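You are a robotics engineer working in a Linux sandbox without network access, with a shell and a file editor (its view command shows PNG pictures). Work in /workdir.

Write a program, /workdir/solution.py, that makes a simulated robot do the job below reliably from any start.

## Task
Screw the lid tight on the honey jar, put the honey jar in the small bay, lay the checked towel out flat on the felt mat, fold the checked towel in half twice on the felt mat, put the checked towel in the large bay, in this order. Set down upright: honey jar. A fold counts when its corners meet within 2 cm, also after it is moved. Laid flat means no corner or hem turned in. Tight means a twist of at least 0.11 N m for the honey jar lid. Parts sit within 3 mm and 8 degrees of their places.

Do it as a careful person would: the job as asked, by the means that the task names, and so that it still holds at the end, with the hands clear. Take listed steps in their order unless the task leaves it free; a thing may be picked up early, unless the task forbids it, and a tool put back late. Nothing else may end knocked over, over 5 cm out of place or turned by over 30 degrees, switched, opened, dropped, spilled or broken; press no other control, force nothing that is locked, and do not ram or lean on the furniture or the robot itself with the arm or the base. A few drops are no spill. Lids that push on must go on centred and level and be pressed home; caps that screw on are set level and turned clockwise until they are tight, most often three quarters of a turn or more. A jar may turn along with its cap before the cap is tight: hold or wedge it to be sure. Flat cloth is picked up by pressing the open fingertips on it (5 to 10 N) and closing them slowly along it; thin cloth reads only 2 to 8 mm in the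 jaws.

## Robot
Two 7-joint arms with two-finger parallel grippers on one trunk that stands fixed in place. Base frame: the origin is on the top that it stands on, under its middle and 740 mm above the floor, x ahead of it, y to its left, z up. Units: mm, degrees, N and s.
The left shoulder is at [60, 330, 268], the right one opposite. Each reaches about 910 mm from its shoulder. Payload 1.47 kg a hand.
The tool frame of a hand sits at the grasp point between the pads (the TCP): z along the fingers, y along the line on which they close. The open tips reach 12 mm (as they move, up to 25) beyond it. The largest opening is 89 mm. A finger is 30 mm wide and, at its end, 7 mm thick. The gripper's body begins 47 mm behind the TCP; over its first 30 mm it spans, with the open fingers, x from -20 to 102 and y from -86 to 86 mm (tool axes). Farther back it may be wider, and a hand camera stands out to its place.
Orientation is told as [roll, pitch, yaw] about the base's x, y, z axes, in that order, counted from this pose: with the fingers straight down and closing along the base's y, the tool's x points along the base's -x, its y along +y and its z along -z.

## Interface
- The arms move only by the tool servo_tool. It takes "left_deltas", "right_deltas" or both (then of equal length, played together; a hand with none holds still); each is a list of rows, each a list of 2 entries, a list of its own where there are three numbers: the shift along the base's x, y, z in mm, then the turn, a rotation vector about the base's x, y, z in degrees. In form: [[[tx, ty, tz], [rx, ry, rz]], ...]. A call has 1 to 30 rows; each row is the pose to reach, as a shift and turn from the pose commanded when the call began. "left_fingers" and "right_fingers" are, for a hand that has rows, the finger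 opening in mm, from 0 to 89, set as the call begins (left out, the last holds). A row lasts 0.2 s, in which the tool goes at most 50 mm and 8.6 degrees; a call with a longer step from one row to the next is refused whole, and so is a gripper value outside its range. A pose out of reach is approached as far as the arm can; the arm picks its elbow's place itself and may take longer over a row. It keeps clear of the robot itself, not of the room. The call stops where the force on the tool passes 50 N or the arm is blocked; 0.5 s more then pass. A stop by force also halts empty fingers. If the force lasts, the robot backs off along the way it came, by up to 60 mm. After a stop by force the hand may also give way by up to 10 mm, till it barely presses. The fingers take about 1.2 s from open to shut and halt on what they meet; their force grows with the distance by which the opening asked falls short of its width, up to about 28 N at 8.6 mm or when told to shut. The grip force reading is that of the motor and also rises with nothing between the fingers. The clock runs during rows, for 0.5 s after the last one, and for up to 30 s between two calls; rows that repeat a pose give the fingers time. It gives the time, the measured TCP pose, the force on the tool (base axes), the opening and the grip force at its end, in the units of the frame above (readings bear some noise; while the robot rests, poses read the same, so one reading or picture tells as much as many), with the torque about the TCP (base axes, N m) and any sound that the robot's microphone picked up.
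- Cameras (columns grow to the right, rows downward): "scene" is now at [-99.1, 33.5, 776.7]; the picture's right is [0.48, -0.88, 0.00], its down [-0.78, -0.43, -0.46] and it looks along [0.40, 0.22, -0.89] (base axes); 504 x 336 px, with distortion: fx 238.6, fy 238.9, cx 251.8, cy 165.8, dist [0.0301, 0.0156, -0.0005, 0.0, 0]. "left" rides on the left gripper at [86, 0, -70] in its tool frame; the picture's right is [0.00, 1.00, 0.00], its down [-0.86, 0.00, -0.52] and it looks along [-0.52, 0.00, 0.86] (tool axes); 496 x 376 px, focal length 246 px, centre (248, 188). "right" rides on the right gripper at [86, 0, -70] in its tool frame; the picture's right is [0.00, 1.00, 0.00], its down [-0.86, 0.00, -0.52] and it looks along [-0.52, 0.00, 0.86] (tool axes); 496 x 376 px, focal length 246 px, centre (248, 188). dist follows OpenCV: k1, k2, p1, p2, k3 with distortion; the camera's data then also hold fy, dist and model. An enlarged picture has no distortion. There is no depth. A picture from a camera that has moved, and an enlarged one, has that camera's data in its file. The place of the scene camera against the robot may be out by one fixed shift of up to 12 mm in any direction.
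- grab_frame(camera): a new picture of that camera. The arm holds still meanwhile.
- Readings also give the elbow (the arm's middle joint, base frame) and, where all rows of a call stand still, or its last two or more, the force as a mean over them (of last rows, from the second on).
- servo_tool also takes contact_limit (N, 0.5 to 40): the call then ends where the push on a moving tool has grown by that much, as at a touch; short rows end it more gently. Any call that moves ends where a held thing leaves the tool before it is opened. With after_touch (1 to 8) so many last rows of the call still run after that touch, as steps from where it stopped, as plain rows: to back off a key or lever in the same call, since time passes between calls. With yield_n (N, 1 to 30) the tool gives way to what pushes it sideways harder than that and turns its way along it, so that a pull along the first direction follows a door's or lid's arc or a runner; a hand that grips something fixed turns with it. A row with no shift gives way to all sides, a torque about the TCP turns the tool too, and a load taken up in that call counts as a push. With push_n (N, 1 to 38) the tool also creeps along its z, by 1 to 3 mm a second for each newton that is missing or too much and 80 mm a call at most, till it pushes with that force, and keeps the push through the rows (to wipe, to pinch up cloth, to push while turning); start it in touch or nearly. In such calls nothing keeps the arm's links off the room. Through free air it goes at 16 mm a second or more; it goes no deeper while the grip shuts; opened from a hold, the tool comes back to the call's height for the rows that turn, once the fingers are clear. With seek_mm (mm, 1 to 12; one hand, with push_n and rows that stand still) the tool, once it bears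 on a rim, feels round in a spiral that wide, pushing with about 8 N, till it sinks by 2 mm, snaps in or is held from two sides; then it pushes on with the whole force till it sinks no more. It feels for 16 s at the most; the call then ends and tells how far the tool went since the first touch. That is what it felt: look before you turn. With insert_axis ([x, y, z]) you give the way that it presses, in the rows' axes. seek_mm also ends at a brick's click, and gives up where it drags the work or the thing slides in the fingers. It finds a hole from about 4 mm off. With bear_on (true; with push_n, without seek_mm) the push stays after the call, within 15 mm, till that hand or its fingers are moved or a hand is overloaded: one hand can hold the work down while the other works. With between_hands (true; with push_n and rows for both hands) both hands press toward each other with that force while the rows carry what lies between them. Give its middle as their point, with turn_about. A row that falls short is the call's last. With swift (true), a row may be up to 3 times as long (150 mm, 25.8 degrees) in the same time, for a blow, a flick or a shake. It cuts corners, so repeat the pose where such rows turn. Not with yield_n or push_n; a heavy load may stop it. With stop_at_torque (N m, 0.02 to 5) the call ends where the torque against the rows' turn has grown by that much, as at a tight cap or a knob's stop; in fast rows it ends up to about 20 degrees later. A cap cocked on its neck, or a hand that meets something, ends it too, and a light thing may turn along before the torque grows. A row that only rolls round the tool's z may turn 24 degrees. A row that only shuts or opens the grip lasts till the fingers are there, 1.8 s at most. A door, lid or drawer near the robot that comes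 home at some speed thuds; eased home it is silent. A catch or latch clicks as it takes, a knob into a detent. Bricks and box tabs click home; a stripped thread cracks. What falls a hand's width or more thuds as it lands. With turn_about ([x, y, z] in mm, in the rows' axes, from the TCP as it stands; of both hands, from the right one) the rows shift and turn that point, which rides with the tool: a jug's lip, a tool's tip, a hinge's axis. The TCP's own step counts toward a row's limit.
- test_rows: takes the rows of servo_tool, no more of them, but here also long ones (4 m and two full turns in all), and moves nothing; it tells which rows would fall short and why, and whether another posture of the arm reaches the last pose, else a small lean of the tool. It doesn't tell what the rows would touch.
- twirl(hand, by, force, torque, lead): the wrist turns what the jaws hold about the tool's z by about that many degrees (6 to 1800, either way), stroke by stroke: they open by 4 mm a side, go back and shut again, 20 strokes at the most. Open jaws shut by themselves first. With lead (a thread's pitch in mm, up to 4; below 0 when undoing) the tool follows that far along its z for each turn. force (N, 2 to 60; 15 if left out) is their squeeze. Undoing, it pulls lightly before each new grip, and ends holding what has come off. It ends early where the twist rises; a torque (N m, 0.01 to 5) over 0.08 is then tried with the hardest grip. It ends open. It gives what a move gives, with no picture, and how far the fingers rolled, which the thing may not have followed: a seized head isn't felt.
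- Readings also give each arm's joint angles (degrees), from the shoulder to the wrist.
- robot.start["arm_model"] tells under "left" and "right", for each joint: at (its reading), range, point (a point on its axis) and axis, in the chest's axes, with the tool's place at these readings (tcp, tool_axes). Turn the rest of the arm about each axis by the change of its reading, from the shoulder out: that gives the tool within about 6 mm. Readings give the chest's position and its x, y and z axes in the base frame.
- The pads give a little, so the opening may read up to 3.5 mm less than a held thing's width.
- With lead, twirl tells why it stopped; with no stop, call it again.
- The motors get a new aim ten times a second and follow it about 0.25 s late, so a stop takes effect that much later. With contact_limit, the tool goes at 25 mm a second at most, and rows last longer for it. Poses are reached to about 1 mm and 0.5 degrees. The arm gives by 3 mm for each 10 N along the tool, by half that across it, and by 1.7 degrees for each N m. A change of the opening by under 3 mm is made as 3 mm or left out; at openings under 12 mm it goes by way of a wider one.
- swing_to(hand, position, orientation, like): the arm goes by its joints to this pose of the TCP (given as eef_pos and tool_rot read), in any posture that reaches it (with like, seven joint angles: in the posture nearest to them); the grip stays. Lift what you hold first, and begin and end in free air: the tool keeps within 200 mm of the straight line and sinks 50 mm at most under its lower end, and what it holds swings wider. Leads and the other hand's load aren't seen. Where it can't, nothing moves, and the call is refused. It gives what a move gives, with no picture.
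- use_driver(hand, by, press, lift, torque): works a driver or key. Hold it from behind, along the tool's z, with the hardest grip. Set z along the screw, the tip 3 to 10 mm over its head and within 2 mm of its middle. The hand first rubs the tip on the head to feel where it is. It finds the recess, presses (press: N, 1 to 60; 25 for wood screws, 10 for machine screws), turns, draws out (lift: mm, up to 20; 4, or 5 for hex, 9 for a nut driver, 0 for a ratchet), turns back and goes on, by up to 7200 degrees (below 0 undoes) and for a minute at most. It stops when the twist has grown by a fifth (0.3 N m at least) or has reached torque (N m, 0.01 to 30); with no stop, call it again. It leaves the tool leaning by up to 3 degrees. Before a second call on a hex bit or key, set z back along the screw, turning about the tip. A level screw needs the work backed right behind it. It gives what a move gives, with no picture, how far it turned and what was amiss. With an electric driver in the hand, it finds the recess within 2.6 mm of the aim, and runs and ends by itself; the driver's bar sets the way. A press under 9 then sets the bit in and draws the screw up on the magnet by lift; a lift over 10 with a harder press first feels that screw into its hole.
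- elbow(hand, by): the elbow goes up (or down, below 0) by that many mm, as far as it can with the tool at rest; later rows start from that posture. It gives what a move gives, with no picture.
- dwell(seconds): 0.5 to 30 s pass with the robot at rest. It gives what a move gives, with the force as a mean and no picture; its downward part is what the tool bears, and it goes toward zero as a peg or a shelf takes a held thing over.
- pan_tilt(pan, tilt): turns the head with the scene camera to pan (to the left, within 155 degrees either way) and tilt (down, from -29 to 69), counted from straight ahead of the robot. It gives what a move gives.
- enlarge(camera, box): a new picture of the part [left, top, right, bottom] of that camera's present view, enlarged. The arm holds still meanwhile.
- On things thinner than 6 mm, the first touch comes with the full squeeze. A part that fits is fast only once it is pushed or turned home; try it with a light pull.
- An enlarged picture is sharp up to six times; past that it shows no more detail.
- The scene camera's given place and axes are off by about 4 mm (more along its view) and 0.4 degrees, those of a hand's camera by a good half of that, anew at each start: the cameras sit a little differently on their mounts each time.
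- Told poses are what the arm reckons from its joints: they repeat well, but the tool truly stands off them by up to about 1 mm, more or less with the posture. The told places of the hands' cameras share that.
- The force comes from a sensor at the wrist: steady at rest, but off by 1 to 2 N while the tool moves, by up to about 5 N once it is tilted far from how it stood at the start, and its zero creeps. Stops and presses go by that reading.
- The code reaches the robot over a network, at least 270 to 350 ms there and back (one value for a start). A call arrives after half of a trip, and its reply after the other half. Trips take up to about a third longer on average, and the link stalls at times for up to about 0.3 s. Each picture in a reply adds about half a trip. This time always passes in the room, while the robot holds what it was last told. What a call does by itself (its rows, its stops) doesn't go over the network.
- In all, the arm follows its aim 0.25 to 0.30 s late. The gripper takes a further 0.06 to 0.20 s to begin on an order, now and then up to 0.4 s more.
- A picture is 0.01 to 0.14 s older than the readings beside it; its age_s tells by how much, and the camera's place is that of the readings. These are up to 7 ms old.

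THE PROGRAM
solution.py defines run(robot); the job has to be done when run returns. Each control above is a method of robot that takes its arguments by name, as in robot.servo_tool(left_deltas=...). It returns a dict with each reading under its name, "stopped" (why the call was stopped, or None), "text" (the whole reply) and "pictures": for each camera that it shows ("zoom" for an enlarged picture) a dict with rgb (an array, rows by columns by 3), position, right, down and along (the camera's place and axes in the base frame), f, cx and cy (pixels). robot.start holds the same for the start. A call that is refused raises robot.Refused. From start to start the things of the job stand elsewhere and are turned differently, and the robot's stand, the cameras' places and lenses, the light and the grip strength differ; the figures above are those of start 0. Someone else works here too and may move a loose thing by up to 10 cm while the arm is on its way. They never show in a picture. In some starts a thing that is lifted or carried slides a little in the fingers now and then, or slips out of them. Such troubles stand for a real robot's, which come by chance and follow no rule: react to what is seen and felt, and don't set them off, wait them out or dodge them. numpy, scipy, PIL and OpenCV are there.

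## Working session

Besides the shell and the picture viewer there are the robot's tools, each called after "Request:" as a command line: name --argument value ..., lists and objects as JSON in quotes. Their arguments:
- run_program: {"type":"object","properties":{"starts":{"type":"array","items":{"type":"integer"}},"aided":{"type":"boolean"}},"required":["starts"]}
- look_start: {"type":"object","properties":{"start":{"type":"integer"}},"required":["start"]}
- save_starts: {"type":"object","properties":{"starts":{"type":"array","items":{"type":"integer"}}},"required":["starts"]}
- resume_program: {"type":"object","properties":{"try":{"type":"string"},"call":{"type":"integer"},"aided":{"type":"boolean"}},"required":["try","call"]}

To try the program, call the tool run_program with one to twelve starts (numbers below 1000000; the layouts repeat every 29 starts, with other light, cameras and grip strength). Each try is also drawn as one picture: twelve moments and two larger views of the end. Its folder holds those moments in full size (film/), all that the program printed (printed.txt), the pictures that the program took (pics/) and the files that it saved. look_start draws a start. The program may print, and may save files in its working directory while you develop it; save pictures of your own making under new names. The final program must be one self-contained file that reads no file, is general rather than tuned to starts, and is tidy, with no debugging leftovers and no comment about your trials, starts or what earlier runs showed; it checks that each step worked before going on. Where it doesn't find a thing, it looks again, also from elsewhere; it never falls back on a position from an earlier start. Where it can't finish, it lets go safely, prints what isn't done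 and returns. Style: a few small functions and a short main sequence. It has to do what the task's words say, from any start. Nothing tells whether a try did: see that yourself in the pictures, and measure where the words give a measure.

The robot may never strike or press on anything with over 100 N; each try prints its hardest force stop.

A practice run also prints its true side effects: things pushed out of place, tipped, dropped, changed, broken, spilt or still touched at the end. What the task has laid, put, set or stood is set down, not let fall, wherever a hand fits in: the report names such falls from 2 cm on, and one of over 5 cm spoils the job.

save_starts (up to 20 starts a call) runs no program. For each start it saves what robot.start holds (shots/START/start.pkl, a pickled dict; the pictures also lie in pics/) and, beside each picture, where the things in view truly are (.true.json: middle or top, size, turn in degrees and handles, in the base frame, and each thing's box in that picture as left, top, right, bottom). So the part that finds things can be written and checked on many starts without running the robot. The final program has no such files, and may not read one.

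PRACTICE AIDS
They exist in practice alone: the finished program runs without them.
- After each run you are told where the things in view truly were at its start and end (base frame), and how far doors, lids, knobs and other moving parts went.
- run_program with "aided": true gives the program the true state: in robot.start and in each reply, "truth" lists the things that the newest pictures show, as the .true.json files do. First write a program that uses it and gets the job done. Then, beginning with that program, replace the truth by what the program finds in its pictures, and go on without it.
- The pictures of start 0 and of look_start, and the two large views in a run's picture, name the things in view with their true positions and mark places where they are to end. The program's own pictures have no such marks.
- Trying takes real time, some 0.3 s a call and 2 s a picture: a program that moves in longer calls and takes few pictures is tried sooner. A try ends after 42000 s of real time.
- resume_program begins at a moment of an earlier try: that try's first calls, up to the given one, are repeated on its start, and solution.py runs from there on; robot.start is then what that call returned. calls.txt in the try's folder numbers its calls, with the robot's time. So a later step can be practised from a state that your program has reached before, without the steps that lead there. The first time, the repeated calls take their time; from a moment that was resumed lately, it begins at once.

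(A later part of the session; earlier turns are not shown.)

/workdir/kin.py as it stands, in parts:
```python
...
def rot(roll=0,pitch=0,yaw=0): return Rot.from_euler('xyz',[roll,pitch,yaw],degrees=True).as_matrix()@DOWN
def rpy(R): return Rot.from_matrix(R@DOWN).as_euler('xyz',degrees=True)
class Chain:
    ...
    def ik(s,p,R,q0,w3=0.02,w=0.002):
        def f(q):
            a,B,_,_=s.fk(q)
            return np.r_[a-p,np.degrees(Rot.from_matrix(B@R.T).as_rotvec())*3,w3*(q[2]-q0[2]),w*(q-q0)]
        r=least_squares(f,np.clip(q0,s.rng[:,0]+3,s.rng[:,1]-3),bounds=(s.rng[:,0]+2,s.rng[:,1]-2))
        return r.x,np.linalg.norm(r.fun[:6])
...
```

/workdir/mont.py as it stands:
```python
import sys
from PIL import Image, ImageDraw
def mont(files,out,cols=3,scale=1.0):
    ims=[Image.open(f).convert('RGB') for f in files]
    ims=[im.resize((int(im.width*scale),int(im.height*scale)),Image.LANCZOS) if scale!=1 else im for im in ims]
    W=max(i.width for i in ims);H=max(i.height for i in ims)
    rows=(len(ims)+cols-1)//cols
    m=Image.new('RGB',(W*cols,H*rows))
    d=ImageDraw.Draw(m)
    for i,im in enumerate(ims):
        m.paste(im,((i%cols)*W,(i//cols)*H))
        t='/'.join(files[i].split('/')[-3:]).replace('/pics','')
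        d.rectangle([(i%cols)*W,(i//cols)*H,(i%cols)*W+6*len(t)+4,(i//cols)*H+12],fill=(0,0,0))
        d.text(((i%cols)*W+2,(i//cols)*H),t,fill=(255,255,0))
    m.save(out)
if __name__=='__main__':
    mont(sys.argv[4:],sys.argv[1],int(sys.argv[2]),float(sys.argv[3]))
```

View /workdir/tmp/a.png

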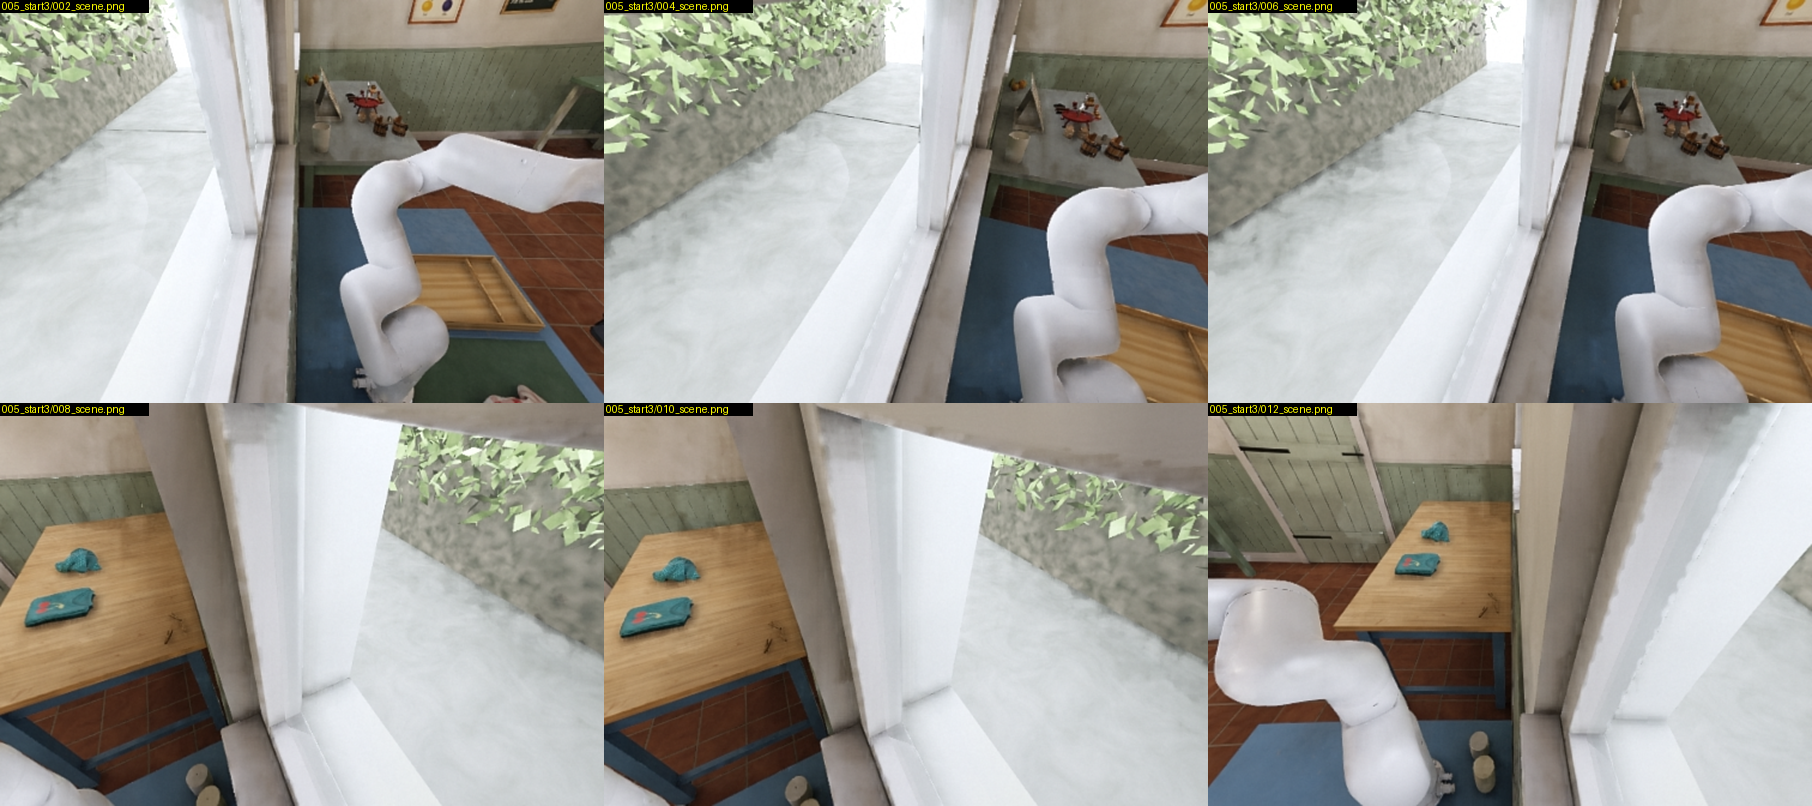

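```bash
cd /workdir; cat > lib.py <<'EOF'
import numpy as np, cv2, time
from scipy.spatial.transform import Rotation as Rot
from kin import *
np.set_printoptions(precision=1,suppress=True,linewidth=170)
class Bot:
    def __init__(s,robot):
        s.r=robot;s.s=dict(robot.start);s.t0=time.time()
        import pickle
        st=pickle.load(open('/workdir/shots/0/start.pkl','rb'))
        s.ch={h:Chain(st,h) for h in('left','right')}
        if 'left_eef_pos' not in s.s: s.call('dwell',seconds=0.5)
    def call(s,name,**k):
        o=getattr(s.r,name)(**k)
        s.s.update(o)
        ex=[l for l in o['text'].split('\n') if not any(l.startswith(p) for p in('time','left_','right_','chest','head','taken','left joints','right joints','hardest press','stops so')) and 'f, cx' not in l]
        if ex: print('   !',name,ex)
        return o
    def pos(s,h): return np.array(s.s[h+'_eef_pos'],float)
    def R(s,h): return rot(*s.s[h+'_tool_rot'])
    def q(s,h): return np.array(s.s[h+'_joint angles'])
    def show(s,tag=''):
        print(f"[{s.s['time']:.1f}s real {time.time()-s.t0:.0f}] {tag}")
        for h in('left','right'):
            print('    ',h,s.pos(h),s.s[h+'_tool_rot'],'F',s.s[h+'_force'],'T',s.s[h+'_ft_torque'],'w',s.s[h+'_gripper_width'],s.s[h+'_grasp_force'],'q',s.q(h),'el',s.s[h+'_elbow'])
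    def truth(s,name):
        for t in s.s.get('truth',[]):
            if t['name']==name: return t
    def towel(s):
        t=s.truth('checked towel')
        if t: print('     towel',t['own_corners'],'open',t['lies_open'],'top',t['top_z'])
        return t
    def path(s,ways,step=40,turn=8,fingers={},hold=0,**kw):
        """ways: hand -> list of (pos,R or None); equal lengths"""
        n=len(next(iter(ways.values())))
        cur={h:(s.pos(h),s.R(h)) for h in ways};rows={h:[] for h in ways}
        for i in range(n):
            seg={}
            for h in ways:
                p,R=ways[h][i];R=cur[h][1] if R is None else R
                seg[h]=(np.array(p,float)-cur[h][0],Rot.from_matrix(R@cur[h][1].T).as_rotvec())
            m=max(1,int(np.ceil(max(max(np.linalg.norm(d)/step,np.degrees(np.linalg.norm(v))/turn) for d,v in seg.values()))))
            for h,(d,v) in seg.items():
                for j in range(1,m+1): rows[h].append((cur[h][0]+d*j/m,Rot.from_rotvec(v*j/m).as_matrix()@cur[h][1]))
                cur[h]=rows[h][-1]
        for h in rows: rows[h]+=[rows[h][-1]]*hold
        N=len(next(iter(rows.values())))
        base={h:(s.pos(h),s.R(h)) for h in ways}
        for a in range(0,N,30):
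            k=dict(kw)
            for h in rows:
                k[h+'_deltas']=[[(p-base[h][0]).tolist(),np.degrees(Rot.from_matrix(R@base[h][1].T).as_rotvec()).tolist()] for p,R in rows[h][a:a+30]]
                base[h]=rows[h][a:a+30][-1]
                if h in fingers:k[h+'_fingers']=fingers[h]
            o=s.call('servo_tool',**k)
            if o['stopped']: break
        return o
    def go(s,h,p,R=None,w=None,**kw): return s.path({h:[(p,R)]},fingers={} if w is None else {h:w},**kw)
    def by(s,h,d,**kw): return s.go(h,s.pos(h)+d,**kw)
    def grip(s,h,w,n=1,**kw): return s.call('servo_tool',**{h+'_deltas':[[[0,0,0],[0,0,0]]]*n,h+'_fingers':w},**kw)
    def posture(s,h,p,R):
        sh=s.ch[h].pt[0];az=np.degrees(np.arctan2(p[1]-sh[1],p[0]-sh[0]));sg=-1 if h=='left' else 1
        best=None
        for j7 in(-120,0,120):
            q,e=s.ch[h].ik(np.array(p,float),R,np.array([sg*az,10,0,110,0,60,j7]))
            c=e+0.01*(abs(q[2])+abs(q[4]))
            if best is None or c<best[0]:best=(c,q,e)
        return best[1],best[2]
    def swing(s,h,p,R):
        q,e=s.posture(h,p,R)
        if e>2:print('   ik err',e,q)
        return s.call('swing_to',hand=h,position=[float(x) for x in p],orientation=[float(x) for x in rpy(R)],like=[float(x) for x in q])
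    def pic(s,cam,box=None):
        if box is None: return s.call('grab_frame',camera=cam)['pictures'][cam]
        return s.call('enlarge',camera=cam,box=[int(b) for b in box])['pictures']['zoom']
EOF
python3 - <<'EOF'
import sys;sys.path.insert(0,'/workdir')
from lib import *
import pickle
class R_: start=pickle.load(open('/workdir/shots/0/start.pkl','rb'))
b=Bot(R_)
for h,p in(('left',[300,100,100]),('left',[400,400,100]),('right',[300,100,100]),('right',[300,-250,100])):
  for yaw in range(-180,180,60):
    q,e=b.posture(h,p,rot(yaw=yaw));print(h,p,yaw,q,round(e,1))
EOF
```

```text
left [300, 100, 100] -180 [ 43.6 -13.7   0.1 154.9   0.   38.8  43.7] 0.0
left [300, 100, 100] -120 [ 43.8 -13.7  -0.  154.9  -0.   38.8 103.8] 0.0
left [300, 100, 100] -60 [ 43.6 -13.8   0.1 154.9   0.   38.8 163.7] 0.0
left [300, 100, 100] 0 [  43.8  -13.8   -0.   154.9   -0.    38.8 -136.2] 0.0
left [300, 100, 100] 60 [ 43.6 -13.8   0.1 154.9   0.   38.8 -76.3] 0.0
left [300, 100, 100] 120 [ 43.8 -13.7  -0.  154.9  -0.   38.8 -16.2] 0.0
left [400, 400, 100] -180 [-11.6 -10.8  -0.  152.1  -0.   38.7 -11.6] 0.0
left [400, 400, 100] -120 [-11.7 -10.8   0.1 152.1   0.   38.7  48.3] 0.0
left [400, 400, 100] -60 [-11.6 -10.8  -0.  152.1  -0.   38.7 108.4] 0.0
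left [400, 400, 100] 0 [-11.7 -10.8   0.1 152.1   0.   38.7 168.3] 0.0
left [400, 400, 100] 60 [ -11.6  -10.8   -0.   152.1   -0.    38.7 -131.6] 0.0
left [400, 400, 100] 120 [-11.7 -10.8   0.1 152.1   0.   38.7 -71.7] 0.0
right [300, 100, 100] -180 [ 60.7  14.2   0.1 121.8  -0.   44.1  60.9] 0.0
right [300, 100, 100] -120 [ 60.8  14.2  -0.  121.8   0.   44.1   0.8] 0.0
right [300, 100, 100] -60 [ 60.7  14.2   0.1 121.8  -0.   44.1 -59.2] 0.0
right [300, 100, 100] 0 [  60.8   14.2   -0.   121.7    0.    44.1 -119.2] 0.0
right [300, 100, 100] 60 [  38.4   15.4   23.2  121.6   -8.6   44.5 -173. ] 0.0
right [300, 100, 100] 120 [ 60.8  14.2  -0.  121.8   0.   44.1 120.8] 0.0
right [300, -250, 100] -180 [ 18.3 -32.8   0.1 169.4   0.1  43.4  18.4] 0.0
right [300, -250, 100] -120 [ 18.6 -32.7  -0.2 169.4  -0.2  43.4 -41.5] 0.0
right [300, -250, 100] -60 [  18.3  -32.7    0.1  169.4    0.1   43.4 -101.6] 0.0
right [300, -250, 100] 0 [  18.6  -32.7   -0.2  169.4   -0.2   43.4 -161.4] 0.0
right [300, -250, 100] 60 [ 18.4 -32.7   0.1 169.4   0.1  43.4 138.4] 0.0
right [300, -250, 100] 120 [ 18.6 -32.7  -0.2 169.4  -0.2  43.4  78.6] 0.0
```

```bash
cd /workdir; cat > solution.py <<'EOF'
import sys;sys.path.insert(0,'/workdir')
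from lib import *
def run(robot):
    b=Bot(robot)
    b.call('pan_tilt',pan=10,tilt=55)
    b.swing('left',[330,560,280],rot(yaw=-60));b.show('left away')
    b.swing('right',[190,213,150],rot(yaw=0));b.show('right over')
    b.go('right',[190,213,45],w=40);b.show('low')
    b.pic('right')
    b.go('right',[190,213,10],contact_limit=4);b.show('touch')
    b.pic('right')
    b.grip('right',0,n=8,push_n=7);b.show('pinch');b.towel()
    b.pic('right')
    b.go('right',[250,150,200]);b.show('lift');b.towel()
    b.pic('scene');b.pic('right')
    b.go('right',[330,60,540]);b.show('lift');b.towel()
    b.call('pan_tilt',pan=8,tilt=45)
    b.pic('scene');b.towel()
    b.call('dwell',seconds=2)
    b.pic('scene');b.towel();b.show()
EOF
```

```text
(no output)
```

Request:
run_program --starts '[0]' --aided true

```text
start 0: the program crashed; ended at 5 s after 3 calls; force stops 0; side effects: none; picture: runs/006_start0/film.png
truly, at the start (base frame, mm): honey jar middle [308.0, -256.0, 31.0], turned 144.0 degrees; honey jar lid middle [220.0, -149.0, 6.0], turned -164.0 degrees; small bay top [427.0, 635.0, 6.0], turned 90.0 degrees; checked towel middle [311.0, 246.0, 26.0], its own corners [[180.0, 213.0, 10.0], [265.0, 282.0, 4.0], [422.0, 248.0, 7.0], [371.0, 202.0, 22.0]], 28% lying open; felt mat top [265.0, 210.0, 3.0], turned 90.0 degrees; gift tray middle [275.0, 635.0, 20.0], turned -90.0 degrees
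truly, at the end (base frame, mm): honey jar middle [308.0, -256.0, 31.0], turned 144.0 degrees; honey jar lid middle [220.0, -149.0, 6.0], turned -164.0 degrees; small bay top [427.0, 635.0, 6.0], turned 90.0 degrees; checked towel middle [311.0, 246.0, 26.0], its own corners [[180.0, 213.0, 10.0], [265.0, 282.0, 4.0], [422.0, 248.0, 7.0], [371.0, 202.0, 22.0]], 28% lying open; felt mat top [265.0, 210.0, 3.0], turned 90.0 degrees; gift tray middle [275.0, 635.0, 20.0], turned -90.0 degrees
[4.2s real 9] left away
     left [329.8 560.  279.5] [0.0, 0.0, -59.8] F [0.5, 0.4, 0.0] T [-0.06, 0.08, 0.01] w 88.7 0.0 q [-39.3 -24.   -1.  131.7  -0.4  72.3  80.1] el [4.2, 285.8, 557.0]
     right [525.4 -11.1 303. ] [-0.1, -0.2, -0.1] F [0.0, 0.0, 0.0] T [0.0, 0.0, 0.0] w 88.7 0.0 q [  14.4   18.6   24.9   82.6   -8.1   80.4 -140.3] el [189.0, -274.1, 529.9]
Traceback (most recent call last):
  File "solution.py", line 7, in run
    b.swing('right',[190,213,150],rot(yaw=0));b.show('right over')
    ~~~~~~~^^^^^^^^^^^^^^^^^^^^^^^^^^^^^^^^^^
  File "/workdir/lib.py", line 71, in swing
    return s.call('swing_to',hand=h,position=[float(x) for x in p],orientation=[float(x) for x in rpy(R)],like=[float(x) for x in q])
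           ~~~~~~^^^^^^^^^^^^^^^^^^^^^^^^^^^^^^^^^^^^^^^^^^^^^^^^^^^^^^^^^^^^^^^^^^^^^^^^^^^^^^^^^^^^^^^^^^^^^^^^^^^^^^^^^^^^^^^^^^^^
  File "/workdir/lib.py", line 13, in call
    o=getattr(s.r,name)(**k)
Refused: it found no way there; nothing moved
```

```bash
cd /workdir; cat > solution.py <<'EOF'
import sys;sys.path.insert(0,'/workdir')
from lib import *
def test(b,h,p,R):
    d=[[(np.array(p)-b.pos(h)).tolist(),np.degrees(Rot.from_matrix(R@b.R(h).T).as_rotvec()).tolist()]]
    return b.r.test_rows(**{h+'_deltas':d})['text']
def run(robot):
    b=Bot(robot)
    b.call('pan_tilt',pan=10,tilt=55)
    b.swing('left',[330,560,280],rot(yaw=-60));b.show('left away')
    b.swing('right',[330,0,200],rot(yaw=-100));b.show('right over')
    for yaw in(-30,-100,-170):
        for p in([190,213,150],[190,213,25],[150,213,25],[190,260,25],[150,150,25],[120,100,25],[100,0,25],[150,0,25],[250,300,25],[400,250,25],[200,330,25]):
            print(yaw,p,test(b,'right',p,rot(yaw=yaw)))
    b.swing('right',[330,-300,200],rot(yaw=-100));b.show('right over')
    b.swing('left',[400,200,200],rot(yaw=120));b.show('left')
    for yaw in(30,120,-170):
        for p in([190,213,150],[190,213,25],[150,213,25],[190,260,25],[150,150,25],[120,100,25],[100,0,25],[150,0,25],[250,300,25],[300,330,25],[200,330,25],[230,530,25],[150,530,25]):
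            print(yaw,p,test(b,'left',p,rot(yaw=yaw)))
    b.pic('scene')
EOF
```

```text
(no output)
```

Request:
run_program --starts '[0]' --aided true

```text
start 0: the program ran to its end; ended at 39 s after 78 calls; force stops 0; side effects: none; picture: runs/007_start0/film.png
truly, at the start (base frame, mm): honey jar middle [308.0, -256.0, 31.0], turned 144.0 degrees; honey jar lid middle [220.0, -149.0, 6.0], turned -164.0 degrees; small bay top [427.0, 635.0, 6.0], turned 90.0 degrees; checked towel middle [311.0, 246.0, 26.0], its own corners [[180.0, 213.0, 10.0], [265.0, 282.0, 4.0], [422.0, 248.0, 7.0], [371.0, 202.0, 22.0]], 28% lying open; felt mat top [265.0, 210.0, 3.0], turned 90.0 degrees; gift tray middle [275.0, 635.0, 20.0], turned -90.0 degrees
truly, at the end (base frame, mm): honey jar middle [308.0, -256.0, 31.0], turned 144.0 degrees; honey jar lid middle [220.0, -149.0, 6.0], turned -164.0 degrees; small bay top [427.0, 635.0, 6.0], turned 90.0 degrees; checked towel middle [311.0, 246.0, 26.0], its own corners [[180.0, 213.0, 10.0], [265.0, 282.0, 4.0], [422.0, 248.0, 7.0], [371.0, 202.0, 22.0]], 28% lying open; felt mat top [265.0, 210.0, 3.0], turned 90.0 degrees; large bay top [230.0, 635.0, 6.0], turned 90.0 degrees
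uld meet the robot's body; short by 10.0 mm and 0.0 degrees; another posture of the arm reaches the last pose)
120 [150, 213, 25] left hand would fall short: row 1 (row 1: joint 4 at its end (1 is at the shoulder); short by 41.0 mm and 0.0 degrees; another posture of the arm reaches the last pose)
120 [190, 260, 25] left hand would fall short: row 1 (row 1: joint 4 at its end (1 is at the shoulder); short by 32.0 mm and 0.0 degrees; another posture of the arm reaches the last pose)
120 [150, 150, 25] every row is in reach
120 [120, 100, 25] every row is in reach
120 [100, 0, 25] left hand would fall short: row 1 (row 1: the arm would meet the robot's body; short by 8.0 mm and 0.0 degrees; no clear posture reaches the last pose from here)
120 [150, 0, 25] every row is in reach
120 [250, 300, 25] every row is in reach
120 [300, 330, 25] every row is in reach
120 [200, 330, 25] left hand would fall short: row 1 (row 1: joint 4 at its end (1 is at the shoulder); short by 45.0 mm and 0.0 degrees; no clear posture reaches the last pose from here; it does with the tool turned by [-8.0, 13.0, 0.0] degrees about the base axes)
120 [230, 530, 25] every row is in reach
120 [150, 530, 25] every row is in reach
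-170 [190, 213, 150] every row is in reach
-170 [190, 213, 25] left hand would fall short: row 1 (row 1: the arm would meet the robot's body; short by 9.0 mm and 2.0 degrees; no clear posture reaches the last pose from here; it does with the tool turned by [15.0, 3.0, 0.0] degrees about the base axes)
-170 [150, 213, 25] left hand would fall short: row 1 (row 1: joint 4 at its end (1 is at the shoulder); short by 42.0 mm and 10.0 degrees; no clear posture reaches the last pose from here; it does with the tool turned by [15.0, 3.0, 0.0] degrees about the base axes)
-170 [190, 260, 25] left hand would fall short: row 1 (row 1: joint 4 at its end (1 is at the shoulder); short by 36.0 mm and 9.0 degrees; another posture of the arm reaches the last pose)
-170 [150, 150, 25] every row is in reach
-170 [120, 100, 25] every row is in reach
-170 [100, 0, 25] every row is in reach
-170 [150, 0, 25] every row is in reach
-170 [250, 300, 25] every row is in reach
-170 [300, 330, 25] every row is in reach
-170 [200, 330, 25] left hand would fall short: row 1 (row 1: joint 4 at its end (1 is at the shoulder); short by 44.0 mm and 11.0 degrees; another posture of the arm reaches the last pose)
-170 [230, 530, 25] every row is in reach
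-170 [150, 530, 25] every row is in reach
```

```bash
cd /workdir; sed -e 's/hand would fall short: row 1 (row 1://' -e 's/of the arm reaches the last pose//' -e 's/posture reaches the last pose from here//' -e 's/degrees about the base axes//' runs/007_start0/printed.txt | cut -c1-170 | head -56
```

```text
[4.1s real 13] left away
     left [329.4 560.4 280.1] [0.0, 0.0, -60.1] F [0.4, 0.4, 0.0] T [-0.06, 0.06, 0.01] w 88.7 0.0 q [-39.4 -24.   -1.  131.7  -0.4  72.3  79.7] el [4.2, 285.8, 557.0]
     right [525.4 -11.1 302.9] [-0.1, -0.2, -0.1] F [-0.1, 0.0, 0.0] T [0.0, -0.02, 0.0] w 88.7 0.0 q [  14.4   18.6   24.9   82.6   -8.1   80.4 -140.3] el [189.0, -274.1
[7.5s real 23] right over
     left [329.6 560.  280.2] [0.0, 0.0, -60.1] F [0.4, 0.4, 0.0] T [-0.06, 0.07, 0.01] w 88.7 0.2 q [-39.4 -24.   -0.9 131.7  -0.4  72.3  79.9] el [4.0, 285.0, 557.2]
     right [330.1   0.2 199.9] [0.2, 0.1, -100.1] F [0.2, -0.4, -0.2] T [0.05, 0.03, 0.0] w 88.7 0.0 q [ 47.1  -6.5   3.6 128.9   0.3  57.4 -29.4] el [71.0, -314.1, 564.9
-30 [190, 213, 150] right  the arm would meet the other arm; short by 75.0 mm and 21.0 degrees; no clear )
-30 [190, 213, 25] every row is in reach
-30 [150, 213, 25] right  the arm would meet the other arm; short by 37.0 mm and 8.0 degrees; no clear ; it does with the tool turned by [7.0, 13.0, 0.0] )
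-30 [190, 260, 25] right  the arm would meet the robot's body; short by 41.0 mm and 8.0 degrees; no clear ; it does with the tool turned by [-8.0, 29.0, 0.0] )
-30 [150, 150, 25] every row is in reach
-30 [120, 100, 25] every row is in reach
-30 [100, 0, 25] every row is in reach
-30 [150, 0, 25] every row is in reach
-30 [250, 300, 25] every row is in reach
-30 [400, 250, 25] every row is in reach
-30 [200, 330, 25] right  the arm would meet the robot's body; short by 66.0 mm and 12.0 degrees; no clear ; it does with the tool turned by [15.0, 26.0, 0.0] )
-100 [190, 213, 150] right  the arm would meet the other arm; short by 15.0 mm and 0.0 degrees; no clear ; it does with the tool turned by [12.0, 9.0, 0.0] )
-100 [190, 213, 25] every row is in reach
-100 [150, 213, 25] right  the arm would meet the other arm; short by 37.0 mm and 0.0 degrees; no clear ; it does with the tool turned by [3.0, 15.0, 0.0] )
-100 [190, 260, 25] right  the arm would meet the other arm; short by 28.0 mm and 0.0 degrees; no clear ; it does with the tool turned by [3.0, 15.0, 0.0] )
-100 [150, 150, 25] every row is in reach
-100 [120, 100, 25] every row is in reach
-100 [100, 0, 25] right  the arm would meet the robot's body; short by 17.0 mm and 0.0 degrees; no clear )
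-100 [150, 0, 25] every row is in reach
-100 [250, 300, 25] every row is in reach
-100 [400, 250, 25] every row is in reach
-100 [200, 330, 25] right  the arm would meet the other arm; short by 59.0 mm and 0.0 degrees; no clear )
-170 [190, 213, 150] right  the arm would meet the other arm; short by 5.0 mm and 1.0 degrees; no clear ; it does with the tool turned by [15.0, 3.0, 0.0] )
-170 [190, 213, 25] every row is in reach
-170 [150, 213, 25] right  the arm would meet the other arm; short by 37.0 mm and 8.0 degrees; no clear ; it does with the tool turned by [15.0, 3.0, 0.0] )
-170 [190, 260, 25] right  the arm would meet the other arm; short by 27.0 mm and 6.0 degrees; no clear ; it does with the tool turned by [15.0, 3.0, 0.0] )
-170 [150, 150, 25] every row is in reach
-170 [120, 100, 25] every row is in reach
-170 [100, 0, 25] every row is in reach
-170 [150, 0, 25] every row is in reach
-170 [250, 300, 25] every row is in reach
-170 [400, 250, 25] every row is in reach
-170 [200, 330, 25] right  the arm would meet the other arm; short by 33.0 mm and 6.0 degrees; no clear ; it does with the tool turned by [15.0, 3.0, 0.0] )
[21.1s real 73] right over
     left [330.1 559.8 280. ] [0.0, 0.0, -60.1] F [0.4, 0.5, 0.0] T [-0.07, 0.06, 0.01] w 88.7 0.1 q [-39.4 -24.   -0.9 131.7  -0.4  72.3  79.9] el [4.0, 285.0, 557.2]
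     right [ 329.9 -300.2  199.7] [0.1, 0.0, -100.1] F [0.2, 0.1, -0.4] T [-0.01, 0.03, -0.01] w 88.7 0.1 q [  7.  -39.6  -0.6 155.7  -0.5  63.8 -73.2] el [-84.9, -347.9,
[24.6s real 83] left
     left [399.8 199.9 199.3] [-0.1, -0.2, 120.0] F [0.5, 0.5, -0.1] T [-0.07, 0.09, 0.02] w 88.7 0.0 q [ 19.5 -18.5   1.4 140.6   0.3  58.  -39.3] el [19.0, 343.0, 563.1
     right [ 329.7 -300.3  200.4] [0.1, -0.1, -100.0] F [0.1, 0.0, -0.2] T [0.0, 0.02, 0.0] w 88.7 0.2 q [  7.  -39.8  -0.6 155.7  -0.5  64.  -73.2] el [-86.0, -348.8, 52
30 [190, 213, 150] every row is in reach
30 [190, 213, 25] left  the arm would meet the robot's body; short by 6.0 mm and 2.0 degrees; another posture )
30 [150, 213, 25] left  joint 2, 4 at its end (1 is at the shoulder); short by 38.0 mm and 11.0 degrees; no clear ; it does with the tool turned by [4.0, 14.0, 0.0] )
30 [190, 260, 25] left  joint 4 at its end (1 is at the shoulder); short by 31.0 mm and 10.0 degrees; no clear ; it does with the tool turned by [-14.0, 4.0, 0.0] )
30 [150, 150, 25] every row is in reach
30 [120, 100, 25] every row is in reach
30 [100, 0, 25] every row is in reach
30 [150, 0, 25] every row is in reach
30 [250, 300, 25] every row is in reach
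30 [300, 330, 25] every row is in reach
30 [200, 330, 25] left  joint 4 at its end (1 is at the shoulder); short by 42.0 mm and 12.0 degrees; no clear ; it does with the tool turned by [-7.0, 13.0, 0.0] )
```

```bash
cd /workdir; cat > solution.py <<'EOF'
import sys;sys.path.insert(0,'/workdir')
from lib import *
def run(robot):
    b=Bot(robot)
    b.call('pan_tilt',pan=10,tilt=55)
    b.swing('left',[330,560,280],rot(yaw=-60));b.show('left away')
    b.swing('right',[230,130,130],rot(yaw=-100));b.show('right over')
    b.go('right',[190,210,45],w=40);b.show('low')
    b.pic('right')
    b.go('right',[190,210,10],contact_limit=4);b.show('touch')
    b.pic('right')
    b.grip('right',0,n=8,push_n=7);b.show('pinch');b.towel()
    b.pic('right')
    b.go('right',[260,130,200]);b.show('lift');b.towel()
    b.pic('scene');b.pic('right')
    b.go('right',[330,30,520]);b.show('lift');b.towel()
    b.call('pan_tilt',pan=5,tilt=45)
    b.pic('scene');b.towel()
    b.call('dwell',seconds=2)
    b.pic('scene');b.towel();b.show()
EOF
```

```text
(no output)
```

Request:
run_program --starts '[0]' --aided true

```text
start 0: the program ran to its end; ended at 28 s after 17 calls; force stops 0; side effects: none; picture: runs/008_start0/film.png
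truly, at the start (base frame, mm): honey jar middle [308.0, -256.0, 31.0], turned 144.0 degrees; honey jar lid middle [220.0, -149.0, 6.0], turned -164.0 degrees; small bay top [427.0, 635.0, 6.0], turned 90.0 degrees; checked towel middle [311.0, 246.0, 26.0], its own corners [[180.0, 213.0, 10.0], [265.0, 282.0, 4.0], [422.0, 248.0, 7.0], [371.0, 202.0, 22.0]], 28% lying open; felt mat top [265.0, 210.0, 3.0], turned 90.0 degrees; gift tray middle [275.0, 635.0, 20.0], turned -90.0 degrees
truly, at the end (base frame, mm): honey jar middle [308.0, -256.0, 31.0], turned 144.0 degrees; honey jar lid middle [220.0, -149.0, 6.0], turned -164.0 degrees; small bay top [427.0, 635.0, 6.0], turned 90.0 degrees; checked towel middle [310.0, 246.0, 25.0], its own corners [[183.0, 227.0, 4.0], [265.0, 282.0, 4.0], [422.0, 249.0, 7.0], [371.0, 202.0, 21.0]], 29% lying open; felt mat top [265.0, 210.0, 3.0], turned 90.0 degrees; gift tray middle [275.0, 635.0, 20.0], turned -90.0 degrees
sked; the commanded pose now lies on the row's line, as far along as the tool got"]
[11.6s real 54] touch
     left [330.  560.3 280.2] [-0.1, 0.0, -59.9] F [0.2, 0.2, -0.1] T [-0.03, 0.03, 0.01] w 88.7 0.1 q [-39.3 -23.9  -1.  131.5  -0.4  72.4  80.1] el [5.2, 285.8, 557.0]
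     right [189.9 210.   42.4] [-0.1, -0.1, -99.9] F [0.2, -0.7, 1.9] T [0.06, -0.02, 0.0] w 40.3 0.5 q [ 72.7  30.6   4.1 107.7  -3.   41.9  -1.6] el [113.9, -143.0, 492.8]
[16.0s real 100] pinch
     left [330.  560.3 280.2] [-0.1, 0.0, -59.9] F [0.1, 0.3, 0.0] T [-0.04, 0.02, 0.01] w 88.7 0.0 q [-39.3 -23.9  -1.  131.5  -0.4  72.4  80.1] el [5.2, 285.8, 557.0]
     right [190.4 210.5  29.1] [-0.1, 0.0, -99.9] F [-1.4, -2.6, 7.2] T [-0.05, -0.04, -0.01] w 0.0 19.9 q [ 72.6  32.2   4.1 107.8  -3.3  40.1  -1.5] el [116.0, -137.9, 488.0]
     towel [[185.0, 229.0, 4.0], [265.0, 282.0, 4.0], [422.0, 249.0, 7.0], [371.0, 202.0, 21.0]] open 0.29 top 84.0
[18.7s real 120] lift
     left [330.1 560.2 280.2] [-0.1, 0.0, -59.9] F [0.1, 0.4, -0.1] T [-0.05, 0.02, 0.01] w 88.7 0.1 q [-39.3 -23.9  -1.  131.5  -0.4  72.4  80.1] el [5.2, 285.8, 557.0]
     right [259.7 129.1 196.5] [-0.1, -0.1, -100.0] F [0.0, -0.2, -0.3] T [0.01, 0.0, -0.01] w 0.0 20.1 q [ 62.9   7.7   3.7 112.9  -0.5  59.6 -13.1] el [97.9, -246.9, 551.0]
     towel [[183.0, 227.0, 4.0], [265.0, 282.0, 4.0], [422.0, 249.0, 7.0], [371.0, 202.0, 21.0]] open 0.29 top 84.0
[22.6s real 134] lift
     left [330.  560.3 280.2] [-0.1, 0.0, -59.9] F [0.2, 0.3, 0.0] T [-0.04, 0.03, 0.01] w 88.7 0.1 q [-39.3 -23.9  -1.  131.5  -0.4  72.4  80.1] el [5.2, 285.8, 557.0]
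     right [329.8  29.9 520.3] [-0.1, -0.1, -100.2] F [-0.2, -0.4, 0.0] T [0.05, -0.03, -0.01] w 0.0 19.9 q [ 53.1   9.4   0.   54.8   0.  115.9 -26.7] el [120.1, -249.9, 549.2]
     towel [[183.0, 227.0, 4.0], [265.0, 282.0, 4.0], [422.0, 249.0, 7.0], [371.0, 202.0, 21.0]] open 0.29 top 84.0
     towel [[183.0, 227.0, 4.0], [265.0, 282.0, 4.0], [422.0, 249.0, 7.0], [371.0, 202.0, 21.0]] open 0.29 top 84.0
     towel [[183.0, 227.0, 4.0], [265.0, 282.0, 4.0], [422.0, 249.0, 7.0], [371.0, 202.0, 21.0]] open 0.29 top 84.0
[27.4s real 153] 
     left [330.  560.3 280.2] [-0.1, 0.0, -59.8] F [0.1, 0.3, 0.0] T [-0.04, 0.02, 0.01] w 88.7 0.0 q [-39.3 -23.9  -1.  131.5  -0.4  72.4  80.1] el [5.2, 285.8, 557.0]
     right [329.9  30.4 519.5] [-0.1, -0.2, -100.1] F [-0.1, -0.5, 0.0] T [0.07, -0.01, -0.01] w 0.0 20.1 q [ 53.2   9.5   0.   54.8   0.  115.9 -26.7] el [120.0, -250.1, 548.0]
```

```bash
cd /workdir; head -14 runs/008_start0/printed.txt | cut -c1-330; cat runs/008_start0/calls.txt; python3 mont.py tmp/a.png 2 1.3 $(ls runs/008_start0/pics/0*_right.png | tail -4)
```

```text
[4.1s real 12] left away
     left [329.7 560.6 280. ] [-0.1, -0.1, -59.9] F [0.2, 0.3, 0.0] T [-0.04, 0.03, 0.01] w 88.7 0.0 q [-39.3 -23.8  -1.1 131.5  -0.4  72.4  80. ] el [5.2, 285.8, 557.0]
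     right [525.4 -11.1 303. ] [-0.1, -0.2, -0.1] F [0.0, -0.1, 0.1] T [0.02, 0.0, 0.0] w 88.7 0.0 q [  14.4   18.6   24.9   82.6   -8.1   80.4 -140.3] el [189.0, -274.1, 529.9]
[7.9s real 25] right over
     left [330.  560.3 280.2] [-0.1, 0.0, -59.9] F [0.3, 0.3, 0.0] T [-0.04, 0.05, 0.01] w 88.7 0.2 q [-39.3 -23.9  -1.  131.5  -0.4  72.4  80.1] el [5.2, 285.8, 557.0]
     right [230.  130.2 130.6] [0.0, 0.0, -100.0] F [0.0, -0.1, 0.1] T [0.01, 0.01, 0.0] w 88.7 0.0 q [ 67.9  10.9   1.9 120.6  -0.4  48.6 -10. ] el [99.0, -231.0, 546.0]
[9.6s real 34] low
     left [330.  560.3 280.2] [-0.1, 0.0, -59.8] F [0.1, 0.4, 0.0] T [-0.05, 0.01, 0.01] w 88.7 0.0 q [-39.3 -23.9  -1.  131.5  -0.4  72.4  80.1] el [5.2, 285.8, 557.0]
     right [190.3 210.2  44.5] [-0.1, -0.2, -100.0] F [0.1, 0.0, 0.5] T [0.01, 0.01, -0.01] w 40.3 0.1 q [ 72.7  30.5   4.  107.5  -2.8  42.3  -1.7] el [114.1, -143.9, 494.1]
   ! servo_tool ["stopped in row 1 (right hand): the force on the tool changed by as much as was asked; the commanded pose now lies on the row's line, as far along as the tool got"]
[11.6s real 54] touch
     left [330.  560.3 280.2] [-0.1, 0.0, -59.9] F [0.2, 0.2, -0.1] T [-0.03, 0.03, 0.01] w 88.7 0.1 q [-39.3 -23.9  -1.  131.5  -0.4  72.4  80.1] el [5.2, 285.8, 557.0]
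     right [189.9 210.   42.4] [-0.1, -0.1, -99.9] F [0.2, -0.7, 1.9] T [0.06, -0.02, 0.0] w 40.3 0.5 q [ 72.7  30.6   4.1 107.7  -3.   41.9  -1.6] el [113.9, -143.0, 492.8]
[16.0s real 100] pinch
1 1.4 s pan_tilt
2 4.1 s swing_to
3 7.9 s swing_to
4 9.6 s servo_tool
5 10.0 s grab_frame
6 11.6 s servo_tool
7 11.9 s grab_frame
8 16.0 s servo_tool
9 16.3 s grab_frame
10 18.7 s servo_tool
11 19.1 s grab_frame
12 19.6 s grab_frame
13 22.6 s servo_tool
14 24.1 s pan_tilt
15 24.4 s grab_frame
16 27.4 s dwell
17 27.8 s grab_frame
```

View /workdir/tmp/a.png

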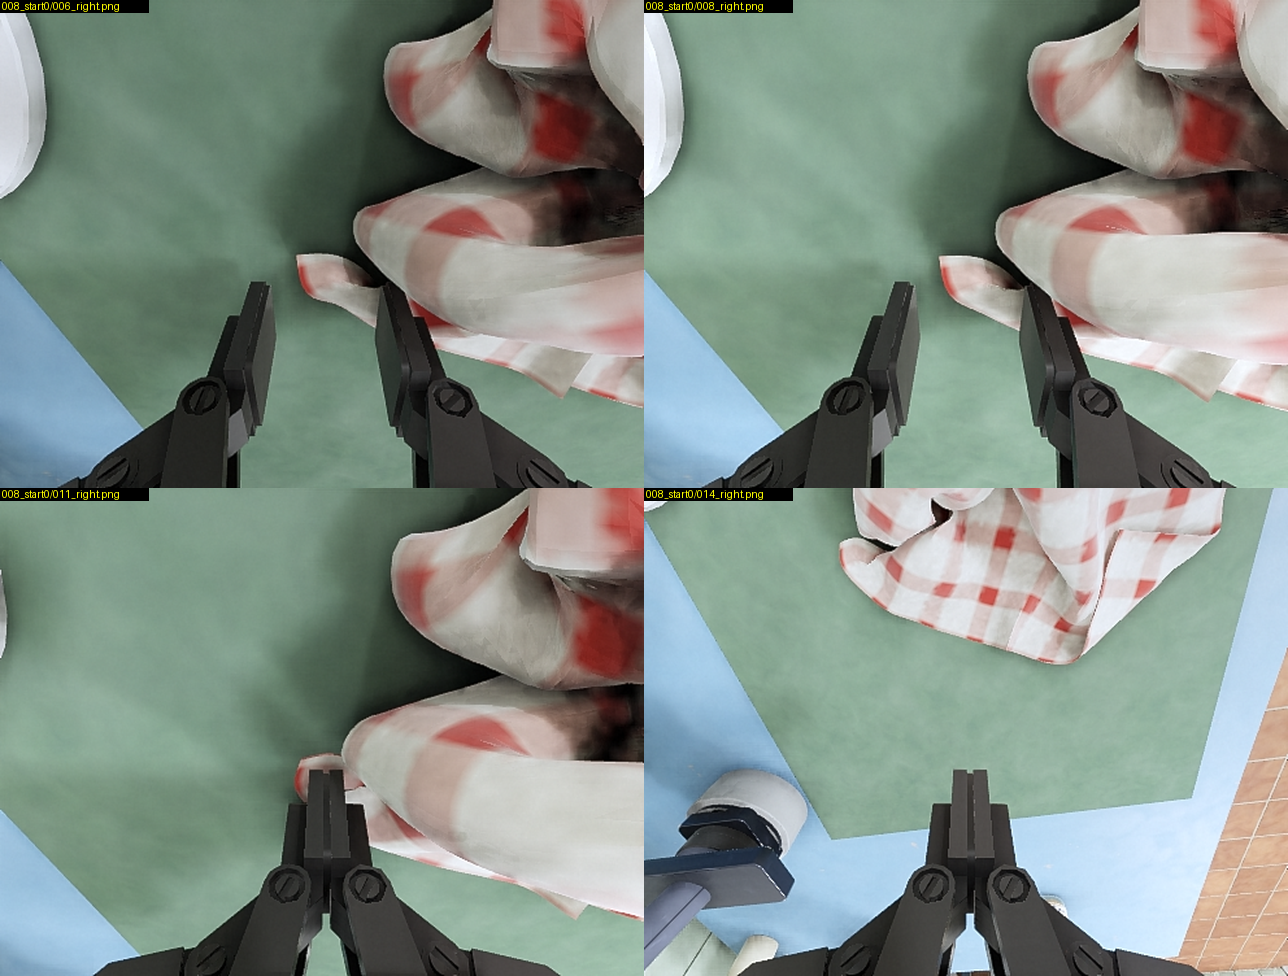

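```bash
cd /workdir; python3 - <<'EOF'
s=open('lib.py').read()
s=s.replace("""    def show(s,tag=''):
        print(f"[{s.s['time']:.1f}s real {time.time()-s.t0:.0f}] {tag}")
        for h in('left','right'):
            print('    ',h,s.pos(h),s.s[h+'_tool_rot'],'F',s.s[h+'_force'],'T',s.s[h+'_ft_torque'],'w',s.s[h+'_gripper_width'],s.s[h+'_grasp_force'],'q',s.q(h),'el',s.s[h+'_elbow'])
""","""    def show(s,tag='',hs='lr'):
        for h in('left','right'):
            if h[0] in hs: print(f"[{s.s['time']:.1f} {time.time()-s.t0:.0f}] {tag}",h[0],s.pos(h),np.round(s.s[h+'_tool_rot']).astype(int),'F',np.array(s.s[h+'_force']),'T',s.s[h+'_ft_torque'],'w',s.s[h+'_gripper_width'],s.s[h+'_grasp_force'],'el',np.round(s.s[h+'_elbow']).astype(int),'j7',int(s.q(h)[6]))
""")
s=s.replace("print('     towel',t['own_corners'],'open'","print('     towel',np.array(t['own_corners']).astype(int).tolist(),'open'")
open('lib.py','w').write(s)
EOF
cat > solution.py <<'EOF'
import sys;sys.path.insert(0,'/workdir')
from lib import *
def run(robot):
    b=Bot(robot)
    b.go('right',[190,210,29]);b.show('low','r')
    b.grip('right',40,n=2,push_n=7);b.show('press','r');b.towel()
    b.pic('right')
    b.grip('right',0,n=5,push_n=7);b.show('pinch','r');b.towel()
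    b.pic('right')
    b.go('right',[260,130,200]);b.show('lift','r');b.towel()
    b.pic('scene');b.pic('right')
    b.go('right',[330,30,520]);b.show('lift','r');b.towel()
    b.call('pan_tilt',pan=5,tilt=45)
    b.pic('scene');b.towel()
    b.call('dwell',seconds=1)
    b.pic('scene');b.towel();b.show()
EOF
```

```text
(no output)
```

Request:
resume_program --try "runs/008_start0" --call 4 --aided true

```text
start 0: the program ran to its end; ended at 26 s after 13 calls; force stops 0; side effects: gift towel is still touched; picture: runs/009_start0/film.png
truly, at the start (base frame, mm): honey jar middle [308.0, -256.0, 31.0], turned 144.0 degrees; honey jar lid middle [220.0, -149.0, 6.0], turned -164.0 degrees; small bay top [427.0, 635.0, 6.0], turned 90.0 degrees; checked towel middle [311.0, 246.0, 26.0], its own corners [[180.0, 213.0, 10.0], [265.0, 282.0, 4.0], [422.0, 248.0, 7.0], [371.0, 202.0, 22.0]], 28% lying open; felt mat top [265.0, 210.0, 3.0], turned 90.0 degrees; gift tray middle [275.0, 635.0, 20.0], turned -90.0 degrees
truly, at the end (base frame, mm): honey jar middle [308.0, -256.0, 31.0], turned 144.0 degrees; honey jar lid middle [220.0, -149.0, 6.0], turned -164.0 degrees; small bay top [427.0, 635.0, 6.0], turned 90.0 degrees; checked towel middle [332.0, 29.0, 228.0], its own corners [[328.0, 19.0, 504.0], [363.0, -5.0, 74.0], [404.0, 66.0, 4.0], [340.0, -11.0, 227.0]], 10% lying open; felt mat top [265.0, 210.0, 3.0], turned 90.0 degrees; gift tray middle [275.0, 635.0, 20.0], turned -90.0 degrees
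[10.7 11] low r [189.7 209.9  30.3] [   0    0 -100] F [-0.1  0.2  1. ] T [0.05, -0.07, 0.02] w 40.3 0.3 el [ 115 -138  489] j7 -1
[12.0 23] press r [190.  210.4  29.3] [   0    0 -100] F [-0.3 -1.1  5.4] T [0.02, -0.15, -0.02] w 40.3 0.2 el [ 115 -138  488] j7 -1
     towel [[188, 199, 14], [265, 282, 4], [422, 249, 7], [371, 202, 20]] open 0.28 top 84.0
[15.2 59] pinch r [191.5 210.8  31.9] [   0    0 -100] F [ 1.5 -1.7  8.1] T [0.02, -0.06, -0.02] w 7.9 27.8 el [ 115 -139  490] j7 -1
     towel [[187, 200, 15], [265, 282, 4], [422, 249, 7], [370, 202, 19]] open 0.29 top 83.0
[17.6 91] lift r [257.4 128.5 195.1] [   0    0 -100] F [ 0.3 -0.6 -0.6] T [0.09, 0.04, 0.0] w 2.3 27.7 el [  97 -248  552] j7 -12
     towel [[255, 117, 179], [265, 282, 4], [421, 248, 7], [354, 178, 6]] open 0.31 top 190.0
[21.5 136] lift r [330.9  29.6 520.7] [   0    0 -100] F [-0.2  0.2 -0.2] T [-0.03, -0.03, -0.01] w 2.3 27.5 el [ 120 -250  548] j7 -26
     towel [[328, 18, 504], [384, -10, 78], [404, 69, 4], [311, -46, 232]] open 0.1 top 516.0
     towel [[328, 19, 504], [354, -20, 75], [404, 66, 4], [342, -12, 227]] open 0.09 top 515.0
     towel [[328, 19, 504], [365, -6, 74], [404, 66, 4], [341, -12, 227]] open 0.09 top 515.0
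[25.4 182]  l [330.4 560.2 280.4] [  0   0 -60] F [0.1 0.3 0. ] T [-0.04, 0.02, 0.01] w 88.7 0.1 el [  5 286 557] j7 80
[25.4 182]  r [331.   30.1 520. ] [   0    0 -100] F [ 0.   0.  -0.6] T [-0.01, 0.0, 0.0] w 2.3 28.2 el [ 120 -250  548] j7 -26
```

```bash
cd /workdir; ls runs/009_start0/pics/*.png;  cat runs/009_start0/calls.txt; python3 mont.py tmp/a.png 3 1.3 $(ls runs/009_start0/pics/0*.png | tail -6)
```

```text
runs/009_start0/pics/008_right.png
runs/009_start0/pics/011_right.png
runs/009_start0/pics/013_scene.png
runs/009_start0/pics/014_right.png
runs/009_start0/pics/017_scene.png
runs/009_start0/pics/019_scene.png
1 1.4 s pan_tilt
2 4.1 s swing_to
3 7.9 s swing_to
4 9.6 s servo_tool
5 10.7 s servo_tool
6 12.0 s servo_tool
7 12.3 s grab_frame
8 15.2 s servo_tool
9 15.6 s grab_frame
10 17.6 s servo_tool
11 18.0 s grab_frame
12 18.5 s grab_frame
13 21.5 s servo_tool
14 23.0 s pan_tilt
15 23.4 s grab_frame
16 25.4 s dwell
17 25.7 s grab_frame
```

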